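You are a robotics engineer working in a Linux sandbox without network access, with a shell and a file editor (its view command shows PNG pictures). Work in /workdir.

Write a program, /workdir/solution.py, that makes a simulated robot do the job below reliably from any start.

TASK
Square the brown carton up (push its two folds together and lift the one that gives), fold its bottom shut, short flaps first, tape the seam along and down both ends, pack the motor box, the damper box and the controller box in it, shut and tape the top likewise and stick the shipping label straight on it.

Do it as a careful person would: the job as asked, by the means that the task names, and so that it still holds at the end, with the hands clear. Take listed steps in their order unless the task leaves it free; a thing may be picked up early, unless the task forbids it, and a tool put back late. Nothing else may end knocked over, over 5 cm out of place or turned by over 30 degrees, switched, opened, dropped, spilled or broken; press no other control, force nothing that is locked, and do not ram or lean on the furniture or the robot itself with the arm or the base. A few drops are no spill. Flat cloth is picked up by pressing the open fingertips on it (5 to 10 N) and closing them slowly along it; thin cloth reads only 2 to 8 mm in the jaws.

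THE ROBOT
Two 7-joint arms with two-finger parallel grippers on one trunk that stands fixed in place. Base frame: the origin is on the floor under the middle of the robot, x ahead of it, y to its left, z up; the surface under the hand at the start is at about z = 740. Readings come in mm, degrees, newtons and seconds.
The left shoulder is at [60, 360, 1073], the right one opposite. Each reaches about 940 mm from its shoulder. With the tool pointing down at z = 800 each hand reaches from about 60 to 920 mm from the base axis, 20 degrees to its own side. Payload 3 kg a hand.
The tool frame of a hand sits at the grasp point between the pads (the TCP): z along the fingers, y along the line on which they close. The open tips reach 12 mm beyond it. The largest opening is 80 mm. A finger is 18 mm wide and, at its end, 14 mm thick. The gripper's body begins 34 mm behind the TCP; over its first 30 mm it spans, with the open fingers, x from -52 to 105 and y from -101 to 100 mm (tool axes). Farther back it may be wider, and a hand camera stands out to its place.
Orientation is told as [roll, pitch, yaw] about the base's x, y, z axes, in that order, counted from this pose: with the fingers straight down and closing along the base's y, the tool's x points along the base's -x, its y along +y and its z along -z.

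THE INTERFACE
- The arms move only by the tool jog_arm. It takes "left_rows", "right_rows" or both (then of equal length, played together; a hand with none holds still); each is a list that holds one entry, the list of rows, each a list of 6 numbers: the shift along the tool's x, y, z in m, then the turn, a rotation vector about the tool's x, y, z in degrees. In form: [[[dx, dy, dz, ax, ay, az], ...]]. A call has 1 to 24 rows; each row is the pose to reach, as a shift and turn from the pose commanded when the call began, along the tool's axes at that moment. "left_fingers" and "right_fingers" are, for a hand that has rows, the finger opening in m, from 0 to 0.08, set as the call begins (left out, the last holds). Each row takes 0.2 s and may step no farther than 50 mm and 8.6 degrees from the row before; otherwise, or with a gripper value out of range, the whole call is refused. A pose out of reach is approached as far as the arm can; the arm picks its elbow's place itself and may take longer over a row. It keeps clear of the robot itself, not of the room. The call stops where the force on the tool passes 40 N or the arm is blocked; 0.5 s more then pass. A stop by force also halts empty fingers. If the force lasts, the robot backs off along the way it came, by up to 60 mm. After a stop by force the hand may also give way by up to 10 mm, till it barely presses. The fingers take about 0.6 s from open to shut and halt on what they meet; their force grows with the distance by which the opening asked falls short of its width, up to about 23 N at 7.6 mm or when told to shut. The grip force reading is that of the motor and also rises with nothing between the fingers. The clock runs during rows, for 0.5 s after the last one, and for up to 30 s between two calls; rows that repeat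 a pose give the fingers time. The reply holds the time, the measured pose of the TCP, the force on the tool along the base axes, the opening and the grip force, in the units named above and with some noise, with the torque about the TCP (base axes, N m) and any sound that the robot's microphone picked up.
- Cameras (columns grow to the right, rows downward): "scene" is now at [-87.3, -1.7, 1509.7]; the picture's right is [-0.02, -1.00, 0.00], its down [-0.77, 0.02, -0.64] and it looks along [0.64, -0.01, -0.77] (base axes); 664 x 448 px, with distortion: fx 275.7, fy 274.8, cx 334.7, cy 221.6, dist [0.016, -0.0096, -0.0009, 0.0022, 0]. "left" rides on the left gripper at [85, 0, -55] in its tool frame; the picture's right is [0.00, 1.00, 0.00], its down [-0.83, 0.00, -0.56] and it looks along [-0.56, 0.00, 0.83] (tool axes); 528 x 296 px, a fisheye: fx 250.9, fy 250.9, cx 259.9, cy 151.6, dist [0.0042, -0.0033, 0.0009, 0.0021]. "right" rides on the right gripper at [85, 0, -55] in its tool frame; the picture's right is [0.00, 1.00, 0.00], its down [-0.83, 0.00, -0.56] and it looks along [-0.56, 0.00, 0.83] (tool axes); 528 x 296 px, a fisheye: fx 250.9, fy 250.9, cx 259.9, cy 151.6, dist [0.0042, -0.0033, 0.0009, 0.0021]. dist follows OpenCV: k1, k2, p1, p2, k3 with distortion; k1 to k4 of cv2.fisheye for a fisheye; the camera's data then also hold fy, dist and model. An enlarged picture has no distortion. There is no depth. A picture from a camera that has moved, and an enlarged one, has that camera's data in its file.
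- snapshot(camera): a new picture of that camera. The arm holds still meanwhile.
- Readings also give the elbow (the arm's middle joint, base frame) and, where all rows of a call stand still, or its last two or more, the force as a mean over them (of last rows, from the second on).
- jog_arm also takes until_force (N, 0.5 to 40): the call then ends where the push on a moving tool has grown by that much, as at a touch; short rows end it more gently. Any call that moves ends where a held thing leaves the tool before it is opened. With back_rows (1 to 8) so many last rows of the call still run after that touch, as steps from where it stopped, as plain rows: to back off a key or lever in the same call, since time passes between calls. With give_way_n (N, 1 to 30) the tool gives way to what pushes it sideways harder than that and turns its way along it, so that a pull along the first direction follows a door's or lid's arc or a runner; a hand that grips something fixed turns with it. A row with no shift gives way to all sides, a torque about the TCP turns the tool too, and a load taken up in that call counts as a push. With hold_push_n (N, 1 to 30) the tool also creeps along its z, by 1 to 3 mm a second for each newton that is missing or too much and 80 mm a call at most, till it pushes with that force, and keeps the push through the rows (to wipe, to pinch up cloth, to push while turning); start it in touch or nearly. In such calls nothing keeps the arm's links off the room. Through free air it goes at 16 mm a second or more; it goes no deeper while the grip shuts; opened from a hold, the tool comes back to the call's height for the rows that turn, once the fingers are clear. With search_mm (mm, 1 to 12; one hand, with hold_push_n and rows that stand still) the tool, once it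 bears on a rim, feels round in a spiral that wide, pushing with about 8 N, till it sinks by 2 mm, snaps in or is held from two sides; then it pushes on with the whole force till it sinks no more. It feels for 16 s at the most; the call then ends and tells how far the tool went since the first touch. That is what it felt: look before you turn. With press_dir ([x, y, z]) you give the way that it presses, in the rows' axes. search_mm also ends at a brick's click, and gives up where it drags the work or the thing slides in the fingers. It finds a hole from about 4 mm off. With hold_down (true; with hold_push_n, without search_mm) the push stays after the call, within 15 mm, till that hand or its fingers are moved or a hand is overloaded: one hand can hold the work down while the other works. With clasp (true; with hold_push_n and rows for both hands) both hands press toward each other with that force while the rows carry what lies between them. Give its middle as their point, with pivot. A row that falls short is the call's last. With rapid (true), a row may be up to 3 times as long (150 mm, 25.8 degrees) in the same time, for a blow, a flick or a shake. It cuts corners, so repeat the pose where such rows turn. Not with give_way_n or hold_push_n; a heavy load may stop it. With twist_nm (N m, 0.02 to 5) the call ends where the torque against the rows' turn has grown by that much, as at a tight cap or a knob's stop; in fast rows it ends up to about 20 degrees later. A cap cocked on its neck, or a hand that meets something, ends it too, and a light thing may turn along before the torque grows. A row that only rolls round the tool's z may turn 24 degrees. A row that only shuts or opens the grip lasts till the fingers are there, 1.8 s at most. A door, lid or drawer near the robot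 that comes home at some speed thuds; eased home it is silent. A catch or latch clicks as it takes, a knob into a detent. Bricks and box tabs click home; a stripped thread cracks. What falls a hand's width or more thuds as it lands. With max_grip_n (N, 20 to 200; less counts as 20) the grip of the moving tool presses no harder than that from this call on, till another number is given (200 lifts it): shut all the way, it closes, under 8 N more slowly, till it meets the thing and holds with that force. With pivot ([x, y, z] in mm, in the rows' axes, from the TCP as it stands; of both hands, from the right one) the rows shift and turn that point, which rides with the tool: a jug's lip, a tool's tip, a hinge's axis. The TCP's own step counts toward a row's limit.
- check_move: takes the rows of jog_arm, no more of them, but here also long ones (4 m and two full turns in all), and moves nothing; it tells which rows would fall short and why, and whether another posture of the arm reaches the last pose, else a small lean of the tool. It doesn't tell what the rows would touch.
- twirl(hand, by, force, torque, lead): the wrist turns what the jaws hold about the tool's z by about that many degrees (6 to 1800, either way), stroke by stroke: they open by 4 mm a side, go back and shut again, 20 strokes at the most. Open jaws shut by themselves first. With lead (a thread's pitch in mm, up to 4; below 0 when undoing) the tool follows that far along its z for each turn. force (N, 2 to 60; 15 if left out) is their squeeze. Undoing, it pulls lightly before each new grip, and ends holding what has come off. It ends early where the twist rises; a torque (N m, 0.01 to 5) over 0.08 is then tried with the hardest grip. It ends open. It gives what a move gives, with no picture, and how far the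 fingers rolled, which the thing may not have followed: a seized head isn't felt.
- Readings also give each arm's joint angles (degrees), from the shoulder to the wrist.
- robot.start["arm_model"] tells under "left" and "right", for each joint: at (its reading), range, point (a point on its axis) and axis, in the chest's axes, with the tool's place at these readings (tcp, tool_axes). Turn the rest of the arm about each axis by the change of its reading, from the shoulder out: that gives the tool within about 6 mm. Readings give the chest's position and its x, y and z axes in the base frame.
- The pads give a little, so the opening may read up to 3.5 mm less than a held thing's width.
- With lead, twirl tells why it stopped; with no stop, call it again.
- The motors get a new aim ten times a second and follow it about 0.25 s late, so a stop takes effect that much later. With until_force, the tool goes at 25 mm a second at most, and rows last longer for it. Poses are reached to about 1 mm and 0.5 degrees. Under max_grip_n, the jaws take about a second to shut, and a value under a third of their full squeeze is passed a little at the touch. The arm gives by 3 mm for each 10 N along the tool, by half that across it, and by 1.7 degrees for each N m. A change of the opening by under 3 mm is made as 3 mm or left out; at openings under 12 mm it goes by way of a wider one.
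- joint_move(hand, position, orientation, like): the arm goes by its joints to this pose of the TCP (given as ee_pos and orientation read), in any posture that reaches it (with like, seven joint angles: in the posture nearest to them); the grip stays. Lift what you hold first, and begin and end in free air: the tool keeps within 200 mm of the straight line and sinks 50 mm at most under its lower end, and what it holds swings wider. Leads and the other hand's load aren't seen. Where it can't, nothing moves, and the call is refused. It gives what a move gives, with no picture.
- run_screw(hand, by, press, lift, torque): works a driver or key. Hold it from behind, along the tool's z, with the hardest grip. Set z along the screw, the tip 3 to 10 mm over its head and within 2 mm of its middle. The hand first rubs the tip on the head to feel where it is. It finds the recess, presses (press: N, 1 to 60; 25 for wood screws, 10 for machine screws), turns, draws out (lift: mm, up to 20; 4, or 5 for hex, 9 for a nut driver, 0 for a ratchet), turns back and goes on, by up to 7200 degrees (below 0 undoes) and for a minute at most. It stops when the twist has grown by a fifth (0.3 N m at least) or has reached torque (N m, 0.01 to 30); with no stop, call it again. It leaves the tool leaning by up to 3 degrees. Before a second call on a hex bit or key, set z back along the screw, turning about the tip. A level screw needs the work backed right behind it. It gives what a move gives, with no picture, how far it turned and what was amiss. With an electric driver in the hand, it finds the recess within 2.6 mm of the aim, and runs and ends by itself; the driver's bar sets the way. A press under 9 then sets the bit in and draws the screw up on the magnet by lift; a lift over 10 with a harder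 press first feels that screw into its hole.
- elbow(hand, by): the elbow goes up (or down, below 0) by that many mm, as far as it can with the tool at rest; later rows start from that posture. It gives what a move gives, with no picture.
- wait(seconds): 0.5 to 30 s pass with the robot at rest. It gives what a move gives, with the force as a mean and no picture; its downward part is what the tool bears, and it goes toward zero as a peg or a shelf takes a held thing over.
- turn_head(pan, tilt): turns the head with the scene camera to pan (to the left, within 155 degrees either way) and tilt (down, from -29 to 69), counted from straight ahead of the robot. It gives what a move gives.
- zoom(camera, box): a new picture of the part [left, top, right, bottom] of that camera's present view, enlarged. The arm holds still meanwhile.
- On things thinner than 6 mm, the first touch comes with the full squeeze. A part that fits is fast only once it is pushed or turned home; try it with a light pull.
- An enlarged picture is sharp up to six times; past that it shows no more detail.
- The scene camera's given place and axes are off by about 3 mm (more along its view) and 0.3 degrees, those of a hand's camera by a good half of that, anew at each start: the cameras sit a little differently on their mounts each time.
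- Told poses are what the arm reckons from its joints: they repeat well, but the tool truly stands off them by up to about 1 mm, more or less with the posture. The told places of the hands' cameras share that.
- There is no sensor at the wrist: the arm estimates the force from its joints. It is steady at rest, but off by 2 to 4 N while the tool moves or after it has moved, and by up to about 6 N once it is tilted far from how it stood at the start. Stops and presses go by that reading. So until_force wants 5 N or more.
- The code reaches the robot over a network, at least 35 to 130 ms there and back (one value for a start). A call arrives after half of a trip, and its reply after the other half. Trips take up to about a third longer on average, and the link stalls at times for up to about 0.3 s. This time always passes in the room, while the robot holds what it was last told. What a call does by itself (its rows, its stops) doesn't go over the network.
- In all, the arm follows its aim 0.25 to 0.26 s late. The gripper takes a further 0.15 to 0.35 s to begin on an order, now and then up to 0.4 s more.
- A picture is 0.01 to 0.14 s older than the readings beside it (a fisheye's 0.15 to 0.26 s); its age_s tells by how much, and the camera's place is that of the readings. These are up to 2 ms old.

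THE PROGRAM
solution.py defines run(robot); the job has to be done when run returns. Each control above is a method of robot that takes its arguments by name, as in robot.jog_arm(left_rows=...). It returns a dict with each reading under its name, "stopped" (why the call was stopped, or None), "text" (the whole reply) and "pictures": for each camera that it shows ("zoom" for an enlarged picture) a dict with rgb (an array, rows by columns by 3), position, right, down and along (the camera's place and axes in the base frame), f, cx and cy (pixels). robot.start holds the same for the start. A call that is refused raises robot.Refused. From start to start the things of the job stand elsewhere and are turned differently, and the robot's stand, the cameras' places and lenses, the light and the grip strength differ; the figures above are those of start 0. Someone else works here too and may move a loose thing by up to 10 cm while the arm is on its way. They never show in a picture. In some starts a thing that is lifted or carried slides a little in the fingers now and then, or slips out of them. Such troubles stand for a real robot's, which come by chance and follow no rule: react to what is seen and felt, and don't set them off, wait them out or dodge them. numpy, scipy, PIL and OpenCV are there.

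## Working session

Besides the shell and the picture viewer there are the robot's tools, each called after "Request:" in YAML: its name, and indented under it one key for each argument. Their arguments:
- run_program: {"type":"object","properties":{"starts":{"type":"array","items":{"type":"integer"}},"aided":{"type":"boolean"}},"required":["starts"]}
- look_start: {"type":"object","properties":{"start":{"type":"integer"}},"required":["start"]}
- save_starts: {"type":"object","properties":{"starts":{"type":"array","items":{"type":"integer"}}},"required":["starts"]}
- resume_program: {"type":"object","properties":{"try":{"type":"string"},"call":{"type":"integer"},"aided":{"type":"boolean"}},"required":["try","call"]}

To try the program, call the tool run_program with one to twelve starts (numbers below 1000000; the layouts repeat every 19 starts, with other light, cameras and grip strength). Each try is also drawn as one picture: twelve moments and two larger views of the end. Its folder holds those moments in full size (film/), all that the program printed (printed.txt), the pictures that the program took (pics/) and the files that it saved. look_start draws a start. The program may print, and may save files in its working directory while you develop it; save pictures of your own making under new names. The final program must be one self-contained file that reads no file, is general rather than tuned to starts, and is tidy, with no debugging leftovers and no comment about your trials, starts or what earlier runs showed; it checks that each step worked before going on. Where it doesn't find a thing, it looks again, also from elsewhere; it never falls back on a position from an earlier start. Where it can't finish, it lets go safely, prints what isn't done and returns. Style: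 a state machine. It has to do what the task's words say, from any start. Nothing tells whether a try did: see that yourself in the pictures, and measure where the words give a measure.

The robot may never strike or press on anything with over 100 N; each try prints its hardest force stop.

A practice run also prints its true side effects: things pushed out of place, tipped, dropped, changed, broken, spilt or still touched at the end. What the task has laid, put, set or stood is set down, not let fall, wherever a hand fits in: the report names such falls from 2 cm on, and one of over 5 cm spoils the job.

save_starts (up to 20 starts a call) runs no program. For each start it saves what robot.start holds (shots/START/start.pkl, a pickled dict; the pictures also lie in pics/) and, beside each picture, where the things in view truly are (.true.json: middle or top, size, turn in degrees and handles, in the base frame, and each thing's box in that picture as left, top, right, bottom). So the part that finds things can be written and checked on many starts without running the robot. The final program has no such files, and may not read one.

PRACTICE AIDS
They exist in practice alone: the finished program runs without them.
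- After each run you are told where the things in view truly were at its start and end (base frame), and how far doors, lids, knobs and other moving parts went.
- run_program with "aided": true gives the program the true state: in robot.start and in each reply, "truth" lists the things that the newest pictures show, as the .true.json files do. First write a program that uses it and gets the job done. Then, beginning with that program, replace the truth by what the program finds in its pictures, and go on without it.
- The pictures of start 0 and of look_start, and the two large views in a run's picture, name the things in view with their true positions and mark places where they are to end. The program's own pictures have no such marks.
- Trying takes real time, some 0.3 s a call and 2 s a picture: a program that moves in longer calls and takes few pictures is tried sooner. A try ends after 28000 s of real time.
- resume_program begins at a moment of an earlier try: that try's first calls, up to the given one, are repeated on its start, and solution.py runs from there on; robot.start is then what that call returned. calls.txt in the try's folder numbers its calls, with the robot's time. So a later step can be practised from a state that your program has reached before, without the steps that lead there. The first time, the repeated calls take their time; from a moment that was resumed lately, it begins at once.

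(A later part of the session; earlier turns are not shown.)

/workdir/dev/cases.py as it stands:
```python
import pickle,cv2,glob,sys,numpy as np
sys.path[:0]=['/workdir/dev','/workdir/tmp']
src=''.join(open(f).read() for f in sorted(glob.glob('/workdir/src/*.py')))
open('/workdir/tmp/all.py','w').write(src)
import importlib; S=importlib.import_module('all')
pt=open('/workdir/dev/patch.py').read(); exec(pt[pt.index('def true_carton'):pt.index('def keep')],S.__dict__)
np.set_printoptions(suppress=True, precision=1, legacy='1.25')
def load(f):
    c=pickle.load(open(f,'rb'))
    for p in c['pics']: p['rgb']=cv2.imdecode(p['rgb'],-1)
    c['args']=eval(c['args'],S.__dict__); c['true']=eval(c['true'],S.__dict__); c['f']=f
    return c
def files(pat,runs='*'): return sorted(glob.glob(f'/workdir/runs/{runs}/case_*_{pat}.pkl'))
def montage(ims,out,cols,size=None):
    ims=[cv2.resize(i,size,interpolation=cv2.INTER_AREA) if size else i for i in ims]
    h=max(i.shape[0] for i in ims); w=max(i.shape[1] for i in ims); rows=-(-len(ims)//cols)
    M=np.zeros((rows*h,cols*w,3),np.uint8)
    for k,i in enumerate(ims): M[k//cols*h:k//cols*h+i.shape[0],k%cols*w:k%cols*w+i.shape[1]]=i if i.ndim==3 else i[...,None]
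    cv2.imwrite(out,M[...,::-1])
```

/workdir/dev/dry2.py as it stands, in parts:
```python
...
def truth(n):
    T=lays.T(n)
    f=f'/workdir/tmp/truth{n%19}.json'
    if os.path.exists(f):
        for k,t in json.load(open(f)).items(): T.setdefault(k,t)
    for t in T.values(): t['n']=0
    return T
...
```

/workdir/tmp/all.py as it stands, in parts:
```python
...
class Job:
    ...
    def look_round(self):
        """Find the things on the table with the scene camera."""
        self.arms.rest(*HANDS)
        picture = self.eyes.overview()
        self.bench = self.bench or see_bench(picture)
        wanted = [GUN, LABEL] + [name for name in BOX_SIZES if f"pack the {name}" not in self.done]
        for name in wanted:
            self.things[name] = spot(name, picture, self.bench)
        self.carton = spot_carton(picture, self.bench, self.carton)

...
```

Request:
run_program:
  starts: [29,30,31,32,33,34,35,36,37]
  aided: true

```text
start 29: the program ran to its end; ended at 10 s after 7 calls; force stops 0; side effects: none; picture: runs/063_start29/film.png
truly, at the start (base frame, mm): brown carton middle [611.0, -234.0, 742.0], turned -74.0 degrees; motor box middle [476.0, -3.0, 765.0], turned -20.0 degrees; brown carton inside top [569.0, -246.0, 818.0], turned -74.0 degrees; damper box middle [389.0, 149.0, 757.0], turned -12.0 degrees; controller box middle [486.0, 114.0, 755.0], turned 130.0 degrees; shipping label middle [615.0, 36.0, 815.0], turned -87.0 degrees; brown carton back wall middle [652.0, -379.0, 751.0], turned to 178.0 degrees (shut 90.0, open 0.0); brown carton back bottom flap middle [567.0, -403.0, 751.0], turned to 0.0 degrees (shut 90.0, open 0.0); brown carton back top flap middle [738.0, -354.0, 751.0], turned to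 0.0 degrees (shut 90.0, open 0.0); brown carton front bottom flap middle [526.0, -259.0, 742.0], turned to 0.0 degrees (shut 90.0, open 0.0); label feeder middle [641.0, 38.0, 777.0], turned -87.0 degrees; brown carton left wall middle [602.0, -201.0, 748.0], turned to 2.0 degrees (shut 90.0, open 0.0); brown carton left bottom flap middle [520.0, -224.0, 748.0], turned to 0.0 degrees (shut 90.0, open 0.0); landing cloth middle [495.0, 289.0, 760.0], its own corners [[521.0, 389.0, 741.0], [556.0, 309.0, 756.0], [526.0, 238.0, 782.0], [378.0, 325.0, 741.0]], 23% lying open; brown carton front top flap middle [697.0, -210.0, 742.0], turned to 0.0 degrees (shut 90.0, open 0.0); brown carton left top flap middle [684.0, -177.0, 748.0], turned to 0.0 degrees (shut 90.0, open 0.0)
truly, at the end (base frame, mm): brown carton middle [611.0, -234.0, 742.0], turned -74.0 degrees; motor box middle [476.0, -3.0, 765.0], turned -20.0 degrees; brown carton inside top [569.0, -246.0, 818.0], turned -74.0 degrees; damper box middle [389.0, 149.0, 757.0], turned -12.0 degrees; controller box middle [486.0, 114.0, 755.0], turned 130.0 degrees; shipping label middle [615.0, 36.0, 815.0], turned -87.0 degrees; brown carton left wall middle [602.0, -201.0, 748.0], turned to 2.0 degrees (shut 90.0, open 0.0); brown carton back bottom flap middle [567.0, -403.0, 751.0], turned to 0.0 degrees (shut 90.0, open 0.0); brown carton right bottom flap middle [580.0, -435.0, 744.0], turned to -0.0 degrees (shut 90.0, open 0.0); brown carton back wall middle [652.0, -379.0, 751.0], turned to 178.0 degrees (shut 90.0, open 0.0); brown carton left top flap middle [684.0, -177.0, 748.0], turned to 0.0 degrees (shut 90.0, open 0.0); brown carton right wall middle [662.0, -413.0, 744.0], turned to 2.0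 degrees (shut 90.0, open 0.0); brown carton left bottom flap middle [520.0, -224.0, 748.0], turned to 0.0 degrees (shut 90.0, open 0.0); brown carton front top flap middle [697.0, -210.0, 742.0], turned to 0.0 degrees (shut 90.0, open 0.0); red tape gun middle [560.0, -626.0, 769.0], turned 2.0 degrees; brown carton front bottom flap middle [526.0, -259.0, 742.0], turned to 0.0 degrees (shut 90.0, open 0.0)
truly, parts that move: brown carton back wall turns from 90 (shut) to 0 (open) degrees: 178 at the start, 178 to 178 on the way, 178 at the end; brown carton back bottom flap turns from 90 (shut) to 0 (open) degrees: 0 at the start, 0 to 0 on the way, 0 at the end; brown carton back top flap turns from 90 (shut) to 0 (open) degrees: 0 at the start, 0 to 0 on the way, 0 at the end; brown carton front bottom flap turns from 90 (shut) to 0 (open) degrees: 0 at the start, 0 to 0 on the way, 0 at the end; brown carton left wall turns from 90 (shut) to 0 (open) degrees: 2 at the start, 2 to 2 on the way, 2 at the end; brown carton left bottom flap turns from 90 (shut) to 0 (open) degrees: 0 at the start, 0 to 0 on the way, 0 at the end; brown carton front top flap turns from 90 (shut) to 0 (open) degrees: 0 at the start, 0 to 0 on the way, 0 at the end; brown carton left top flap turns from 90 (shut) to 0 (open) degrees: 0 at the start, 0 to 0 on the way, 0 at the end
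calls 7 real 7

start 30: the program ran to its end; ended at 5 s after 3 calls; force stops 0; side effects: none; picture: runs/063_start30/film.png
truly, at the start (base frame, mm): brown carton middle [595.0, -272.0, 742.0], turned -94.0 degrees; motor box middle [498.0, 40.0, 765.0], turned 14.0 degrees; brown carton inside top [550.0, -269.0, 818.0], turned -94.0 degrees; damper box middle [607.0, 142.0, 757.0], turned -35.0 degrees; controller box middle [580.0, -63.0, 755.0], turned 157.0 degrees; shipping label middle [733.0, 71.0, 815.0], turned -83.0 degrees; brown carton front bottom flap middle [506.0, -266.0, 742.0], turned to 0.0 degrees (shut 90.0, open 0.0); brown carton back bottom flap middle [495.0, -415.0, 751.0], turned to 0.0 degrees (shut 90.0, open 0.0); brown carton left bottom flap middle [513.0, -231.0, 748.0], turned to 0.0 degrees (shut 90.0, open 0.0); brown carton back wall middle [584.0, -422.0, 751.0], turned to 178.0 degrees (shut 90.0, open 0.0); brown carton left wall middle [597.0, -237.0, 748.0], turned to 2.0 degrees (shut 90.0, open 0.0); label feeder middle [759.0, 75.0, 777.0], turned -83.0 degrees; landing cloth middle [595.0, 289.0, 760.0], its own corners [[621.0, 389.0, 741.0], [656.0, 310.0, 756.0], [626.0, 238.0, 782.0], [478.0, 326.0, 741.0]], 23% lying open; brown carton left top flap middle [682.0, -244.0, 748.0], turned to 0.0 degrees (shut 90.0, open 0.0); brown carton front top flap middle [683.0, -279.0, 742.0], turned to 0.0 degrees (shut 90.0, open 0.0); brown carton back top flap middle [672.0, -429.0, 751.0], turned to 0.0 degrees (shut 90.0, open 0.0)
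truly, at the end (base frame, mm): brown carton middle [595.0, -272.0, 742.0], turned -94.0 degrees; motor box middle [498.0, 40.0, 765.0], turned 14.0 degrees; brown carton inside top [550.0, -269.0, 818.0], turned -94.0 degrees; damper box middle [607.0, 142.0, 757.0], turned -35.0 degrees; controller box middle [580.0, -63.0, 755.0], turned 157.0 degrees; shipping label middle [733.0, 71.0, 815.0], turned -83.0 degrees; spare motor middle [545.0, 530.0, 763.0], turned -90.0 degrees; brown carton back bottom flap middle [495.0, -415.0, 751.0], turned to 0.0 degrees (shut 90.0, open 0.0); brown carton right bottom flap middle [496.0, -451.0, 744.0], turned to -0.0 degrees (shut 90.0, open 0.0); lens filter tin middle [545.0, 625.0, 761.0], turned -90.0 degrees; brown carton back wall middle [584.0, -422.0, 751.0], turned to 178.0 degrees (shut 90.0, open 0.0); wind meter middle [650.0, 578.0, 760.0], turned -90.0 degrees; spare battery middle [545.0, 720.0, 762.0], turned -90.0 degrees; brown carton back top flap middle [672.0, -429.0, 751.0], turned to 0.0 degrees (shut 90.0, open 0.0); landing cloth middle [595.0, 289.0, 760.0], its own corners [[621.0, 389.0, 741.0], [656.0, 310.0, 756.0], [626.0, 238.0, 782.0], [478.0, 326.0, 741.0]], 23% lying open
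truly, parts that move: brown carton front bottom flap turns from 90 (shut) to 0 (open) degrees: 0 at the start, 0 to 0 on the way, 0 at the end; brown carton back bottom flap turns from 90 (shut) to 0 (open) degrees: 0 at the start, 0 to 0 on the way, 0 at the end; brown carton left bottom flap turns from 90 (shut) to 0 (open) degrees: 0 at the start, 0 to 0 on the way, 0 at the end; brown carton back wall turns from 90 (shut) to 0 (open) degrees: 178 at the start, 178 to 178 on the way, 178 at the end; brown carton left wall turns from 90 (shut) to 0 (open) degrees: 2 at the start, 2 to 2 on the way, 2 at the end; brown carton left top flap turns from 90 (shut) to 0 (open) degrees: 0 at the start, 0 to 0 on the way, 0 at the end; brown carton front top flap turns from 90 (shut) to 0 (open) degrees: 0 at the start, 0 to 0 on the way, 0 at the end; brown carton back top flap turns from 90 (shut) to 0 (open) degrees: 0 at the start, 0 to 0 on the way, 0 at the end
   no leaflet
   no truth 'red tape gun'
survey: no truth
too much trouble 3
calls 3 real 4

start 31: the program ran to its end; ended at 5 s after 3 calls; force stops 0; side effects: none; picture: runs/063_start31/film.png
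truly, at the start (base frame, mm): motor box middle [392.0, -155.0, 765.0], turned -166.0 degrees; brown carton inside top [570.0, -177.0, 818.0], turned -140.0 degrees; damper box middle [426.0, 98.0, 757.0], turned -112.0 degrees; controller box middle [551.0, 109.0, 755.0], turned 107.0 degrees; shipping label middle [667.0, 78.0, 815.0], turned -56.0 degrees; brown carton back wall middle [483.0, -307.0, 751.0], turned to 178.0 degrees (shut 90.0, open 0.0); brown carton back bottom flap middle [426.0, -239.0, 751.0], turned to 0.0 degrees (shut 90.0, open 0.0); brown carton back top flap middle [539.0, -376.0, 751.0], turned to 0.0 degrees (shut 90.0, open 0.0); label feeder middle [688.0, 92.0, 777.0], turned -56.0 degrees; brown carton front bottom flap middle [542.0, -143.0, 742.0], turned to 0.0 degrees (shut 90.0, open 0.0); brown carton front top flap middle [655.0, -280.0, 742.0], turned to 0.0 degrees (shut 90.0, open 0.0); brown carton left wall middle [625.0, -190.0, 748.0], turned to 2.0 degrees (shut 90.0, open 0.0); landing cloth middle [495.0, 289.0, 760.0], its own corners [[521.0, 389.0, 741.0], [556.0, 310.0, 756.0], [526.0, 238.0, 782.0], [378.0, 326.0, 741.0]], 23% lying open; brown carton left bottom flap middle [571.0, -124.0, 748.0], turned to 0.0 degrees (shut 90.0, open 0.0); brown carton left top flap middle [679.0, -255.0, 748.0], turned to 0.0 degrees (shut 90.0, open 0.0); red tape gun middle [587.0, -584.0, 769.0], turned -13.0 degrees
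truly, at the end (base frame, mm): motor box middle [392.0, -155.0, 765.0], turned -166.0 degrees; brown carton inside top [570.0, -177.0, 818.0], turned -140.0 degrees; damper box middle [426.0, 98.0, 757.0], turned -112.0 degrees; controller box middle [551.0, 109.0, 755.0], turned 107.0 degrees; shipping label middle [667.0, 78.0, 815.0], turned -56.0 degrees; spare motor middle [445.0, 530.0, 763.0], turned -90.0 degrees; lens filter tin middle [445.0, 625.0, 761.0], turned -90.0 degrees; wind meter middle [550.0, 578.0, 760.0], turned -90.0 degrees; brown carton back top flap middle [539.0, -376.0, 751.0], turned to 0.0 degrees (shut 90.0, open 0.0); red tape gun middle [587.0, -584.0, 769.0], turned -13.0 degrees; spare battery middle [550.0, 673.0, 762.0], turned -90.0 degrees; brown carton back wall middle [483.0, -307.0, 751.0], turned to 178.0 degrees (shut 90.0, open 0.0); spare battery middle [445.0, 720.0, 762.0], turned -90.0 degrees; landing cloth middle [495.0, 289.0, 760.0], its own corners [[521.0, 389.0, 741.0], [556.0, 310.0, 756.0], [526.0, 238.0, 782.0], [378.0, 326.0, 741.0]], 23% lying open; brown carton right bottom flap middle [401.0, -264.0, 744.0], turned to -0.0 degrees (shut 90.0, open 0.0)
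truly, parts that move: brown carton back wall turns from 90 (shut) to 0 (open) degrees: 178 at the start, 178 to 178 on the way, 178 at the end; brown carton back bottom flap turns from 90 (shut) to 0 (open) degrees: 0 at the start, 0 to 0 on the way, 0 at the end; brown carton back top flap turns from 90 (shut) to 0 (open) degrees: 0 at the start, 0 to 0 on the way, 0 at the end; brown carton front bottom flap turns from 90 (shut) to 0 (open) degrees: 0 at the start, 0 to 0 on the way, 0 at the end; brown carton front top flap turns from 90 (shut) to 0 (open) degrees: 0 at the start, 0 to 0 on the way, 0 at the end; brown carton left wall turns from 90 (shut) to 0 (open) degrees: 2 at the start, 2 to 2 on the way, 2 at the end; brown carton left bottom flap turns from 90 (shut) to 0 (open) degrees: 0 at the start, 0 to 0 on the way, 0 at the end; brown carton left top flap turns from 90 (shut) to 0 (open) degrees: 0 at the start, 0 to 0 on the way, 0 at the end
   no leaflet
   no truth 'brown carton'
survey: no truth
too much trouble 3
calls 3 real 3

start 32: the program ran to its end; ended at 5 s after 3 calls; force stops 0; side effects: none; picture: runs/063_start32/film.png
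truly, at the start (base frame, mm): motor box middle [486.0, -31.0, 765.0], turned 13.0 degrees; brown carton inside top [682.0, -205.0, 818.0], turned -137.0 degrees; damper box middle [485.0, 60.0, 757.0], turned -35.0 degrees; controller box middle [604.0, 16.0, 755.0], turned -109.0 degrees; shipping label middle [740.0, 5.0, 815.0], turned -90.0 degrees; brown carton back wall middle [602.0, -339.0, 751.0], turned to 178.0 degrees (shut 90.0, open 0.0); brown carton back bottom flap middle [542.0, -274.0, 751.0], turned to 0.0 degrees (shut 90.0, open 0.0); brown carton back top flap middle [662.0, -404.0, 751.0], turned to 0.0 degrees (shut 90.0, open 0.0); brown carton right bottom flap middle [519.0, -300.0, 744.0], turned to -0.0 degrees (shut 90.0, open 0.0); brown carton front bottom flap middle [652.0, -172.0, 742.0], turned to 0.0 degrees (shut 90.0, open 0.0); brown carton left wall middle [738.0, -214.0, 748.0], turned to 2.0 degrees (shut 90.0, open 0.0); brown carton front top flap middle [773.0, -303.0, 742.0], turned to 0.0 degrees (shut 90.0, open 0.0); brown carton left bottom flap middle [681.0, -151.0, 748.0], turned to 0.0 degrees (shut 90.0, open 0.0); brown carton left top flap middle [796.0, -276.0, 748.0], turned to 0.0 degrees (shut 90.0, open 0.0); landing cloth middle [595.0, 239.0, 760.0], its own corners [[621.0, 339.0, 741.0], [656.0, 259.0, 756.0], [626.0, 188.0, 782.0], [478.0, 275.0, 741.0]], 23% lying open; label feeder middle [766.0, 5.0, 777.0], turned -90.0 degrees
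truly, at the end (base frame, mm): motor box middle [486.0, -31.0, 765.0], turned 13.0 degrees; brown carton inside top [682.0, -205.0, 818.0], turned -137.0 degrees; damper box middle [485.0, 60.0, 757.0], turned -35.0 degrees; controller box middle [604.0, 16.0, 755.0], turned -109.0 degrees; shipping label middle [740.0, 5.0, 815.0], turned -90.0 degrees; spare motor middle [545.0, 480.0, 763.0], turned -90.0 degrees; lens filter tin middle [545.0, 575.0, 761.0], turned -90.0 degrees; spare battery middle [545.0, 670.0, 762.0], turned -90.0 degrees; wind meter middle [650.0, 528.0, 760.0], turned -90.0 degrees; brown carton right bottom flap middle [519.0, -300.0, 744.0], turned to -0.0 degrees (shut 90.0, open 0.0); spare battery middle [650.0, 623.0, 762.0], turned -90.0 degrees; brown carton back wall middle [602.0, -339.0, 751.0], turned to 178.0 degrees (shut 90.0, open 0.0); red tape gun middle [649.0, -628.0, 769.0], turned 5.0 degrees; brown carton back top flap middle [662.0, -404.0, 751.0], turned to 0.0 degrees (shut 90.0, open 0.0); brown carton back bottom flap middle [542.0, -274.0, 751.0], turned to 0.0 degrees (shut 90.0, open 0.0)
truly, parts that move: brown carton back wall turns from 90 (shut) to 0 (open) degrees: 178 at the start, 178 to 178 on the way, 178 at the end; brown carton back bottom flap turns from 90 (shut) to 0 (open) degrees: 0 at the start, 0 to 0 on the way, 0 at the end; brown carton back top flap turns from 90 (shut) to 0 (open) degrees: 0 at the start, 0 to 0 on the way, 0 at the end; brown carton right bottom flap turns from 90 (shut) to 0 (open) degrees: -0 at the start, -0 to -0 on the way, -0 at the end; brown carton front bottom flap turns from 90 (shut) to 0 (open) degrees: 0 at the start, 0 to 0 on the way, 0 at the end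; brown carton left wall turns from 90 (shut) to 0 (open) degrees: 2 at the start, 2 to 2 on the way, 2 at the end; brown carton front top flap turns from 90 (shut) to 0 (open) degrees: 0 at the start, 0 to 0 on the way, 0 at the end; brown carton left bottom flap turns from 90 (shut) to 0 (open) degrees: 0 at the start, 0 to 0 on the way, 0 at the end
   no leaflet
   no truth 'brown carton'
survey: no truth
too much trouble 3
calls 3 real 3

start 33: the program ran to its end; ended at 5 s after 3 calls; force stops 0; side effects: none; picture: runs/063_start33/film.png
truly, at the start (base frame, mm): brown carton middle [591.0, -304.0, 742.0], turned -75.0 degrees; motor box middle [571.0, -37.0, 765.0], turned -41.0 degrees; brown carton inside top [548.0, -315.0, 818.0], turned -75.0 degrees; damper box middle [616.0, 75.0, 757.0], turned -177.0 degrees; controller box middle [723.0, -76.0, 755.0], turned 121.0 degrees; shipping label middle [796.0, 60.0, 815.0], turned -65.0 degrees; brown carton front bottom flap middle [505.0, -326.0, 742.0], turned to 0.0 degrees (shut 90.0, open 0.0); brown carton left bottom flap middle [500.0, -291.0, 748.0], turned to 0.0 degrees (shut 90.0, open 0.0); brown carton back bottom flap middle [543.0, -471.0, 751.0], turned to 0.0 degrees (shut 90.0, open 0.0); brown carton left wall middle [582.0, -270.0, 748.0], turned to 2.0 degrees (shut 90.0, open 0.0); brown carton back wall middle [629.0, -449.0, 751.0], turned to 178.0 degrees (shut 90.0, open 0.0); landing cloth middle [645.0, 239.0, 760.0], its own corners [[671.0, 339.0, 741.0], [706.0, 260.0, 756.0], [676.0, 188.0, 782.0], [528.0, 276.0, 741.0]], 23% lying open; brown carton left top flap middle [664.0, -248.0, 748.0], turned to 0.0 degrees (shut 90.0, open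 0.0); brown carton front top flap middle [677.0, -281.0, 742.0], turned to 0.0 degrees (shut 90.0, open 0.0); brown carton back top flap middle [715.0, -426.0, 751.0], turned to 0.0 degrees (shut 90.0, open 0.0); label feeder middle [820.0, 71.0, 777.0], turned -65.0 degrees
truly, at the end (base frame, mm): brown carton middle [591.0, -304.0, 742.0], turned -75.0 degrees; motor box middle [571.0, -37.0, 765.0], turned -41.0 degrees; brown carton inside top [548.0, -315.0, 818.0], turned -75.0 degrees; damper box middle [616.0, 75.0, 757.0], turned -177.0 degrees; controller box middle [723.0, -76.0, 755.0], turned 121.0 degrees; shipping label middle [796.0, 60.0, 815.0], turned -65.0 degrees; brown carton back bottom flap middle [543.0, -471.0, 751.0], turned to 0.0 degrees (shut 90.0, open 0.0); spare motor middle [595.0, 480.0, 763.0], turned -90.0 degrees; lens filter tin middle [595.0, 575.0, 761.0], turned -90.0 degrees; brown carton back wall middle [629.0, -449.0, 751.0], turned to 178.0 degrees (shut 90.0, open 0.0); brown carton front bottom flap middle [505.0, -326.0, 742.0], turned to 0.0 degrees (shut 90.0, open 0.0); spare battery middle [595.0, 670.0, 762.0], turned -90.0 degrees; brown carton left bottom flap middle [500.0, -291.0, 748.0], turned to 0.0 degrees (shut 90.0, open 0.0)
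truly, parts that move: brown carton front bottom flap turns from 90 (shut) to 0 (open) degrees: 0 at the start, 0 to 0 on the way, 0 at the end; brown carton left bottom flap turns from 90 (shut) to 0 (open) degrees: 0 at the start, 0 to 0 on the way, 0 at the end; brown carton back bottom flap turns from 90 (shut) to 0 (open) degrees: 0 at the start, 0 to 0 on the way, 0 at the end; brown carton left wall turns from 90 (shut) to 0 (open) degrees: 2 at the start, 2 to 2 on the way, 2 at the end; brown carton back wall turns from 90 (shut) to 0 (open) degrees: 178 at the start, 178 to 178 on the way, 178 at the end; brown carton left top flap turns from 90 (shut) to 0 (open) degrees: 0 at the start, 0 to 0 on the way, 0 at the end; brown carton front top flap turns from 90 (shut) to 0 (open) degrees: 0 at the start, 0 to 0 on the way, 0 at the end; brown carton back top flap turns from 90 (shut) to 0 (open) degrees: 0 at the start, 0 to 0 on the way, 0 at the end
   no leaflet
   no truth 'red tape gun'
survey: no truth
too much trouble 3
calls 3 real 3

start 34: the program ran to its end; ended at 11 s after 7 calls; force stops 0; side effects: none; picture: runs/063_start34/film.png
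truly, at the start (base frame, mm): brown carton middle [723.0, -158.0, 742.0], turned -93.0 degrees; motor box middle [499.0, -25.0, 765.0], turned -103.0 degrees; brown carton inside top [678.0, -156.0, 818.0], turned -93.0 degrees; damper box middle [505.0, 152.0, 757.0], turned 55.0 degrees; controller box middle [609.0, 59.0, 755.0], turned -87.0 degrees; shipping label middle [767.0, 56.0, 815.0], turned -85.0 degrees; landing cloth middle [595.0, 289.0, 760.0], its own corners [[621.0, 389.0, 741.0], [656.0, 310.0, 756.0], [626.0, 238.0, 782.0], [478.0, 326.0, 741.0]], 23% lying open; brown carton back bottom flap middle [627.0, -303.0, 751.0], turned to 0.0 degrees (shut 90.0, open 0.0); brown carton front bottom flap middle [634.0, -154.0, 742.0], turned to 0.0 degrees (shut 90.0, open 0.0); brown carton left bottom flap middle [639.0, -119.0, 748.0], turned to 0.0 degrees (shut 90.0, open 0.0); label feeder middle [793.0, 58.0, 777.0], turned -85.0 degrees; brown carton back wall middle [716.0, -307.0, 751.0], turned to 178.0 degrees (shut 90.0, open 0.0); brown carton left wall middle [724.0, -123.0, 748.0], turned to 2.0 degrees (shut 90.0, open 0.0)
truly, at the end (base frame, mm): brown carton middle [723.0, -158.0, 742.0], turned -93.0 degrees; motor box middle [499.0, -25.0, 765.0], turned -103.0 degrees; brown carton inside top [678.0, -156.0, 818.0], turned -93.0 degrees; damper box middle [505.0, 152.0, 757.0], turned 55.0 degrees; controller box middle [609.0, 59.0, 755.0], turned -87.0 degrees; shipping label middle [767.0, 56.0, 815.0], turned -85.0 degrees; brown carton left bottom flap middle [639.0, -119.0, 748.0], turned to 0.0 degrees (shut 90.0, open 0.0); brown carton back wall middle [716.0, -307.0, 751.0], turned to 178.0 degrees (shut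 90.0, open 0.0); brown carton right wall middle [715.0, -343.0, 744.0], turned to 2.0 degrees (shut 90.0, open 0.0); brown carton left wall middle [724.0, -123.0, 748.0], turned to 2.0 degrees (shut 90.0, open 0.0); brown carton front bottom flap middle [634.0, -154.0, 742.0], turned to 0.0 degrees (shut 90.0, open 0.0); brown carton right bottom flap middle [630.0, -339.0, 744.0], turned to -0.0 degrees (shut 90.0, open 0.0); brown carton back bottom flap middle [627.0, -303.0, 751.0], turned to 0.0 degrees (shut 90.0, open 0.0); brown carton right top flap middle [799.0, -346.0, 744.0], turned to -0.0 degrees (shut 90.0, open 0.0); brown carton back top flap middle [805.0, -311.0, 751.0], turned to 0.0 degrees (shut 90.0, open 0.0); red tape gun middle [660.0, -573.0, 769.0], turned 11.0 degrees
truly, parts that move: brown carton back bottom flap turns from 90 (shut) to 0 (open) degrees: 0 at the start, 0 to 0 on the way, 0 at the end; brown carton front bottom flap turns from 90 (shut) to 0 (open) degrees: 0 at the start, 0 to 0 on the way, 0 at the end; brown carton left bottom flap turns from 90 (shut) to 0 (open) degrees: 0 at the start, 0 to 0 on the way, 0 at the end; brown carton back wall turns from 90 (shut) to 0 (open) degrees: 178 at the start, 178 to 178 on the way, 178 at the end; brown carton left wall turns from 90 (shut) to 0 (open) degrees: 2 at the start, 2 to 2 on the way, 2 at the end; brown carton left top flap turns from 90 (shut) to 0 (open) degrees: 0 at the start, 0 to 0 on the way, 0 at the end; brown carton front top flap turns from 90 (shut) to 0 (open) degrees: 0 at the start, 0 to 0 on the way, 0 at the end; brown carton right bottom flap turns from 90 (shut) to 0 (open) degrees: -0 at the start, -0 to -0 on the way, -0 at the end
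   no leaflet
calls 7 real 6

start 35: the program ran to its end; ended at 10 s after 7 calls; force stops 0; side effects: none; picture: runs/063_start35/film.png
truly, at the start (base frame, mm): brown carton middle [524.0, -113.0, 742.0], turned -83.0 degrees; motor box middle [469.0, 102.0, 765.0], turned -122.0 degrees; brown carton inside top [480.0, -119.0, 818.0], turned -83.0 degrees; damper box middle [526.0, 216.0, 757.0], turned 89.0 degrees; controller box middle [573.0, 78.0, 755.0], turned -49.0 degrees; shipping label middle [703.0, 40.0, 815.0], turned -99.0 degrees; brown carton back wall middle [543.0, -262.0, 751.0], turned to 178.0 degrees (shut 90.0, open 0.0); brown carton back bottom flap middle [455.0, -273.0, 751.0], turned to 0.0 degrees (shut 90.0, open 0.0); brown carton back top flap middle [632.0, -250.0, 751.0], turned to 0.0 degrees (shut 90.0, open 0.0); landing cloth middle [545.0, 339.0, 760.0], its own corners [[571.0, 439.0, 741.0], [606.0, 360.0, 756.0], [576.0, 288.0, 782.0], [428.0, 376.0, 741.0]], 23% lying open; brown carton front bottom flap middle [436.0, -125.0, 742.0], turned to 0.0 degrees (shut 90.0, open 0.0); brown carton left wall middle [520.0, -78.0, 748.0], turned to 2.0 degrees (shut 90.0, open 0.0); brown carton left bottom flap middle [435.0, -89.0, 748.0], turned to 0.0 degrees (shut 90.0, open 0.0); brown carton front top flap middle [612.0, -102.0, 742.0], turned to 0.0 degrees (shut 90.0, open 0.0); label feeder middle [728.0, 36.0, 777.0], turned -99.0 degrees; brown carton left top flap middle [604.0, -67.0, 748.0], turned to 0.0 degrees (shut 90.0, open 0.0)
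truly, at the end (base frame, mm): brown carton middle [524.0, -113.0, 742.0], turned -83.0 degrees; motor box middle [469.0, 102.0, 765.0], turned -122.0 degrees; brown carton inside top [480.0, -119.0, 818.0], turned -83.0 degrees; damper box middle [526.0, 216.0, 757.0], turned 89.0 degrees; controller box middle [573.0, 78.0, 755.0], turned -49.0 degrees; shipping label middle [703.0, 40.0, 815.0], turned -99.0 degrees; brown carton left wall middle [520.0, -78.0, 748.0], turned to 2.0 degrees (shut 90.0, open 0.0); brown carton back wall middle [543.0, -262.0, 751.0], turned to 178.0 degrees (shut 90.0, open 0.0); brown carton right wall middle [548.0, -297.0, 744.0], turned to 2.0 degrees (shut 90.0, open 0.0); brown carton left bottom flap middle [435.0, -89.0, 748.0], turned to 0.0 degrees (shut 90.0, open 0.0); brown carton right bottom flap middle [464.0, -307.0, 744.0], turned to -0.0 degrees (shut 90.0, open 0.0); brown carton left top flap middle [604.0, -67.0, 748.0], turned to 0.0 degrees (shut 90.0, open 0.0); brown carton back bottom flap middle [455.0, -273.0, 751.0], turned to 0.0 degrees (shut 90.0, open 0.0); brown carton right top flap middle [632.0, -286.0, 744.0], turned to -0.0 degrees (shut 90.0, open 0.0); brown carton back top flap middle [632.0, -250.0, 751.0], turned to 0.0 degrees (shut 90.0, open 0.0); brown carton front bottom flap middle [436.0, -125.0, 742.0], turned to 0.0 degrees (shut 90.0, open 0.0)
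truly, parts that move: brown carton back wall turns from 90 (shut) to 0 (open) degrees: 178 at the start, 178 to 178 on the way, 178 at the end; brown carton back bottom flap turns from 90 (shut) to 0 (open) degrees: 0 at the start, 0 to 0 on the way, 0 at the end; brown carton back top flap turns from 90 (shut) to 0 (open) degrees: 0 at the start, 0 to 0 on the way, 0 at the end; brown carton front bottom flap turns from 90 (shut) to 0 (open) degrees: 0 at the start, 0 to 0 on the way, 0 at the end; brown carton left wall turns from 90 (shut) to 0 (open) degrees: 2 at the start, 2 to 2 on the way, 2 at the end; brown carton left bottom flap turns from 90 (shut) to 0 (open) degrees: 0 at the start, 0 to 0 on the way, 0 at the end; brown carton front top flap turns from 90 (shut) to 0 (open) degrees: 0 at the start, 0 to 0 on the way, 0 at the end; brown carton left top flap turns from 90 (shut) to 0 (open) degrees: 0 at the start, 0 to 0 on the way, 0 at the end
   no leaflet
calls 7 real 6

start 36: the program ran to its end; ended at 10 s after 7 calls; force stops 0; side effects: none; picture: runs/063_start36/film.png
truly, at the start (base frame, mm): brown carton middle [465.0, -240.0, 742.0], turned -90.0 degrees; motor box middle [637.0, -131.0, 765.0], turned -54.0 degrees; brown carton inside top [420.0, -240.0, 818.0], turned -90.0 degrees; damper box middle [384.0, 66.0, 757.0], turned -169.0 degrees; controller box middle [460.0, -72.0, 755.0], turned 76.0 degrees; shipping label middle [590.0, 5.0, 815.0], turned -90.0 degrees; label feeder middle [616.0, 5.0, 777.0], turned -90.0 degrees; outgoing parcel middle [845.0, 45.0, 775.0], turned -86.0 degrees; brown carton back top flap middle [554.0, -390.0, 751.0], turned to 0.0 degrees (shut 90.0, open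 0.0); brown carton back wall middle [465.0, -390.0, 751.0], turned to 178.0 degrees (shut 90.0, open 0.0); red tape gun middle [499.0, -628.0, 769.0], turned 5.0 degrees; brown carton back bottom flap middle [376.0, -390.0, 751.0], turned to 0.0 degrees (shut 90.0, open 0.0); brown carton left top flap middle [550.0, -205.0, 748.0], turned to 0.0 degrees (shut 90.0, open 0.0); brown carton front top flap middle [554.0, -240.0, 742.0], turned to 0.0 degrees (shut 90.0, open 0.0); landing cloth middle [445.0, 239.0, 760.0], its own corners [[471.0, 339.0, 741.0], [506.0, 260.0, 756.0], [476.0, 188.0, 782.0], [328.0, 276.0, 741.0]], 23% lying open; carton leaflet middle [834.0, -315.0, 873.0], turned -90.0 degrees
truly, at the end (base frame, mm): brown carton middle [465.0, -240.0, 742.0], turned -90.0 degrees; motor box middle [637.0, -131.0, 765.0], turned -54.0 degrees; brown carton inside top [420.0, -240.0, 818.0], turned -90.0 degrees; damper box middle [384.0, 66.0, 757.0], turned -169.0 degrees; controller box middle [460.0, -72.0, 755.0], turned 76.0 degrees; shipping label middle [590.0, 5.0, 815.0], turned -90.0 degrees; brown carton left wall middle [465.0, -205.0, 748.0], turned to 2.0 degrees (shut 90.0, open 0.0); brown carton back top flap middle [554.0, -390.0, 751.0], turned to 0.0 degrees (shut 90.0, open 0.0); brown carton left bottom flap middle [380.0, -205.0, 748.0], turned to 0.0 degrees (shut 90.0, open 0.0); brown carton right top flap middle [550.0, -425.0, 744.0], turned to -0.0 degrees (shut 90.0, open 0.0); brown carton back wall middle [465.0, -390.0, 751.0], turned to 178.0 degrees (shut 90.0, open 0.0); brown carton right wall middle [465.0, -425.0, 744.0], turned to 2.0 degrees (shut 90.0, open 0.0); brown carton front bottom flap middle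 [376.0, -240.0, 742.0], turned to 0.0 degrees (shut 90.0, open 0.0); brown carton left top flap middle [550.0, -205.0, 748.0], turned to 0.0 degrees (shut 90.0, open 0.0); red tape gun middle [499.0, -628.0, 769.0], turned 5.0 degrees; brown carton front top flap middle [554.0, -240.0, 742.0], turned to 0.0 degrees (shut 90.0, open 0.0)
truly, parts that move: brown carton back top flap turns from 90 (shut) to 0 (open) degrees: 0 at the start, 0 to 0 on the way, 0 at the end; brown carton back wall turns from 90 (shut) to 0 (open) degrees: 178 at the start, 178 to 178 on the way, 178 at the end; brown carton back bottom flap turns from 90 (shut) to 0 (open) degrees: 0 at the start, 0 to 0 on the way, 0 at the end; brown carton left top flap turns from 90 (shut) to 0 (open) degrees: 0 at the start, 0 to 0 on the way, 0 at the end; brown carton front top flap turns from 90 (shut) to 0 (open) degrees: 0 at the start, 0 to 0 on the way, 0 at the end; brown carton left wall turns from 90 (shut) to 0 (open) degrees: 2 at the start, 2 to 2 on the way, 2 at the end; brown carton left bottom flap turns from 90 (shut) to 0 (open) degrees: 0 at the start, 0 to 0 on the way, 0 at the end; brown carton front bottom flap turns from 90 (shut) to 0 (open) degrees: 0 at the start, 0 to 0 on the way, 0 at the end
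calls 7 real 6

start 37: the program ran to its end; ended at 10 s after 7 calls; force stops 0; side effects: none; picture: runs/063_start37/film.png
truly, at the start (base frame, mm): brown carton middle [523.0, -67.0, 742.0], turned -86.0 degrees; motor box middle [333.0, 97.0, 765.0], turned 139.0 degrees; brown carton inside top [479.0, -71.0, 818.0], turned -86.0 degrees; damper box middle [363.0, 200.0, 757.0], turned 145.0 degrees; controller box middle [476.0, 135.0, 755.0], turned -130.0 degrees; shipping label middle [619.0, 131.0, 815.0], turned -54.0 degrees; carton leaflet middle [792.0, -168.0, 873.0], turned -92.0 degrees; brown carton back top flap middle [623.0, -210.0, 751.0], turned to 0.0 degrees (shut 90.0, open 0.0); brown carton back wall middle [534.0, -217.0, 751.0], turned to 178.0 degrees (shut 90.0, open 0.0); brown carton front top flap middle [612.0, -61.0, 742.0], turned to 0.0 degrees (shut 90.0, open 0.0); brown carton left top flap middle [605.0, -26.0, 748.0], turned to 0.0 degrees (shut 90.0, open 0.0); landing cloth middle [445.0, 389.0, 760.0], its own corners [[471.0, 489.0, 741.0], [506.0, 409.0, 756.0], [476.0, 338.0, 782.0], [328.0, 425.0, 741.0]], 23% lying open; label feeder middle [640.0, 146.0, 777.0], turned -54.0 degrees; brown carton left wall middle [520.0, -32.0, 748.0], turned to 2.0 degrees (shut 90.0, open 0.0); brown carton back bottom flap middle [446.0, -224.0, 751.0], turned to 0.0 degrees (shut 90.0, open 0.0); brown carton front bottom flap middle [435.0, -74.0, 742.0], turned to 0.0 degrees (shut 90.0, open 0.0)
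truly, at the end (base frame, mm): brown carton middle [523.0, -67.0, 742.0], turned -86.0 degrees; motor box middle [333.0, 97.0, 765.0], turned 139.0 degrees; brown carton inside top [479.0, -71.0, 818.0], turned -86.0 degrees; damper box middle [363.0, 200.0, 757.0], turned 145.0 degrees; controller box middle [476.0, 135.0, 755.0], turned -130.0 degrees; shipping label middle [619.0, 131.0, 815.0], turned -54.0 degrees; brown carton left wall middle [520.0, -32.0, 748.0], turned to 2.0 degrees (shut 90.0, open 0.0); brown carton back wall middle [534.0, -217.0, 751.0], turned to 178.0 degrees (shut 90.0, open 0.0); brown carton right wall middle [537.0, -252.0, 744.0], turned to 2.0 degrees (shut 90.0, open 0.0); brown carton left bottom flap middle [436.0, -39.0, 748.0], turned to 0.0 degrees (shut 90.0, open 0.0); brown carton right top flap middle [622.0, -246.0, 744.0], turned to -0.0 degrees (shut 90.0, open 0.0); brown carton back top flap middle [623.0, -210.0, 751.0], turned to 0.0 degrees (shut 90.0, open 0.0); brown carton left top flap middle [605.0, -26.0, 748.0], turned to 0.0 degrees (shut 90.0, open 0.0); brown carton right bottom flap middle [452.0, -258.0, 744.0], turned to -0.0 degrees (shut 90.0, open 0.0); brown carton back bottom flap middle [446.0, -224.0, 751.0], turned to 0.0 degrees (shut 90.0, open 0.0); brown carton front bottom flap middle [435.0, -74.0, 742.0], turned to 0.0 degrees (shut 90.0, open 0.0)
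truly, parts that move: brown carton back top flap turns from 90 (shut) to 0 (open) degrees: 0 at the start, 0 to 0 on the way, 0 at the end; brown carton back wall turns from 90 (shut) to 0 (open) degrees: 178 at the start, 178 to 178 on the way, 178 at the end; brown carton front top flap turns from 90 (shut) to 0 (open) degrees: 0 at the start, 0 to 0 on the way, 0 at the end; brown carton left top flap turns from 90 (shut) to 0 (open) degrees: 0 at the start, 0 to 0 on the way, 0 at the end; brown carton left wall turns from 90 (shut) to 0 (open) degrees: 2 at the start, 2 to 2 on the way, 2 at the end; brown carton back bottom flap turns from 90 (shut) to 0 (open) degrees: 0 at the start, 0 to 0 on the way, 0 at the end; brown carton front bottom flap turns from 90 (shut) to 0 (open) degrees: 0 at the start, 0 to 0 on the way, 0 at the end; brown carton left bottom flap turns from 90 (shut) to 0 (open) degrees: 0 at the start, 0 to 0 on the way, 0 at the end
calls 7 real 6
```

```bash
cd /workdir; python - <<'EOF'
import sys; sys.path.insert(0,'/workdir/dev')
from cases import *
import json,re
for d in sorted(glob.glob('runs/06[123]*')):
    n=int(d.split('start')[1])%19; T=json.load(open(d+'/truth.json')); json.dump(T,open(f'tmp/truth{n}.json','w'))
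ims=[]
for f in files('see_bench','06[23]*'):
    im=load(f)['pics'][0]['rgb'].copy(); cv2.putText(im,f.split('/')[3][9:],(5,20),0,.7,(255,0,255),2); ims.append(im[:330])
montage(ims[:9],'tmp/m0.png',3); montage(ims[9:],'tmp/m1.png',3)
EOF
```

```text
(no output)
```

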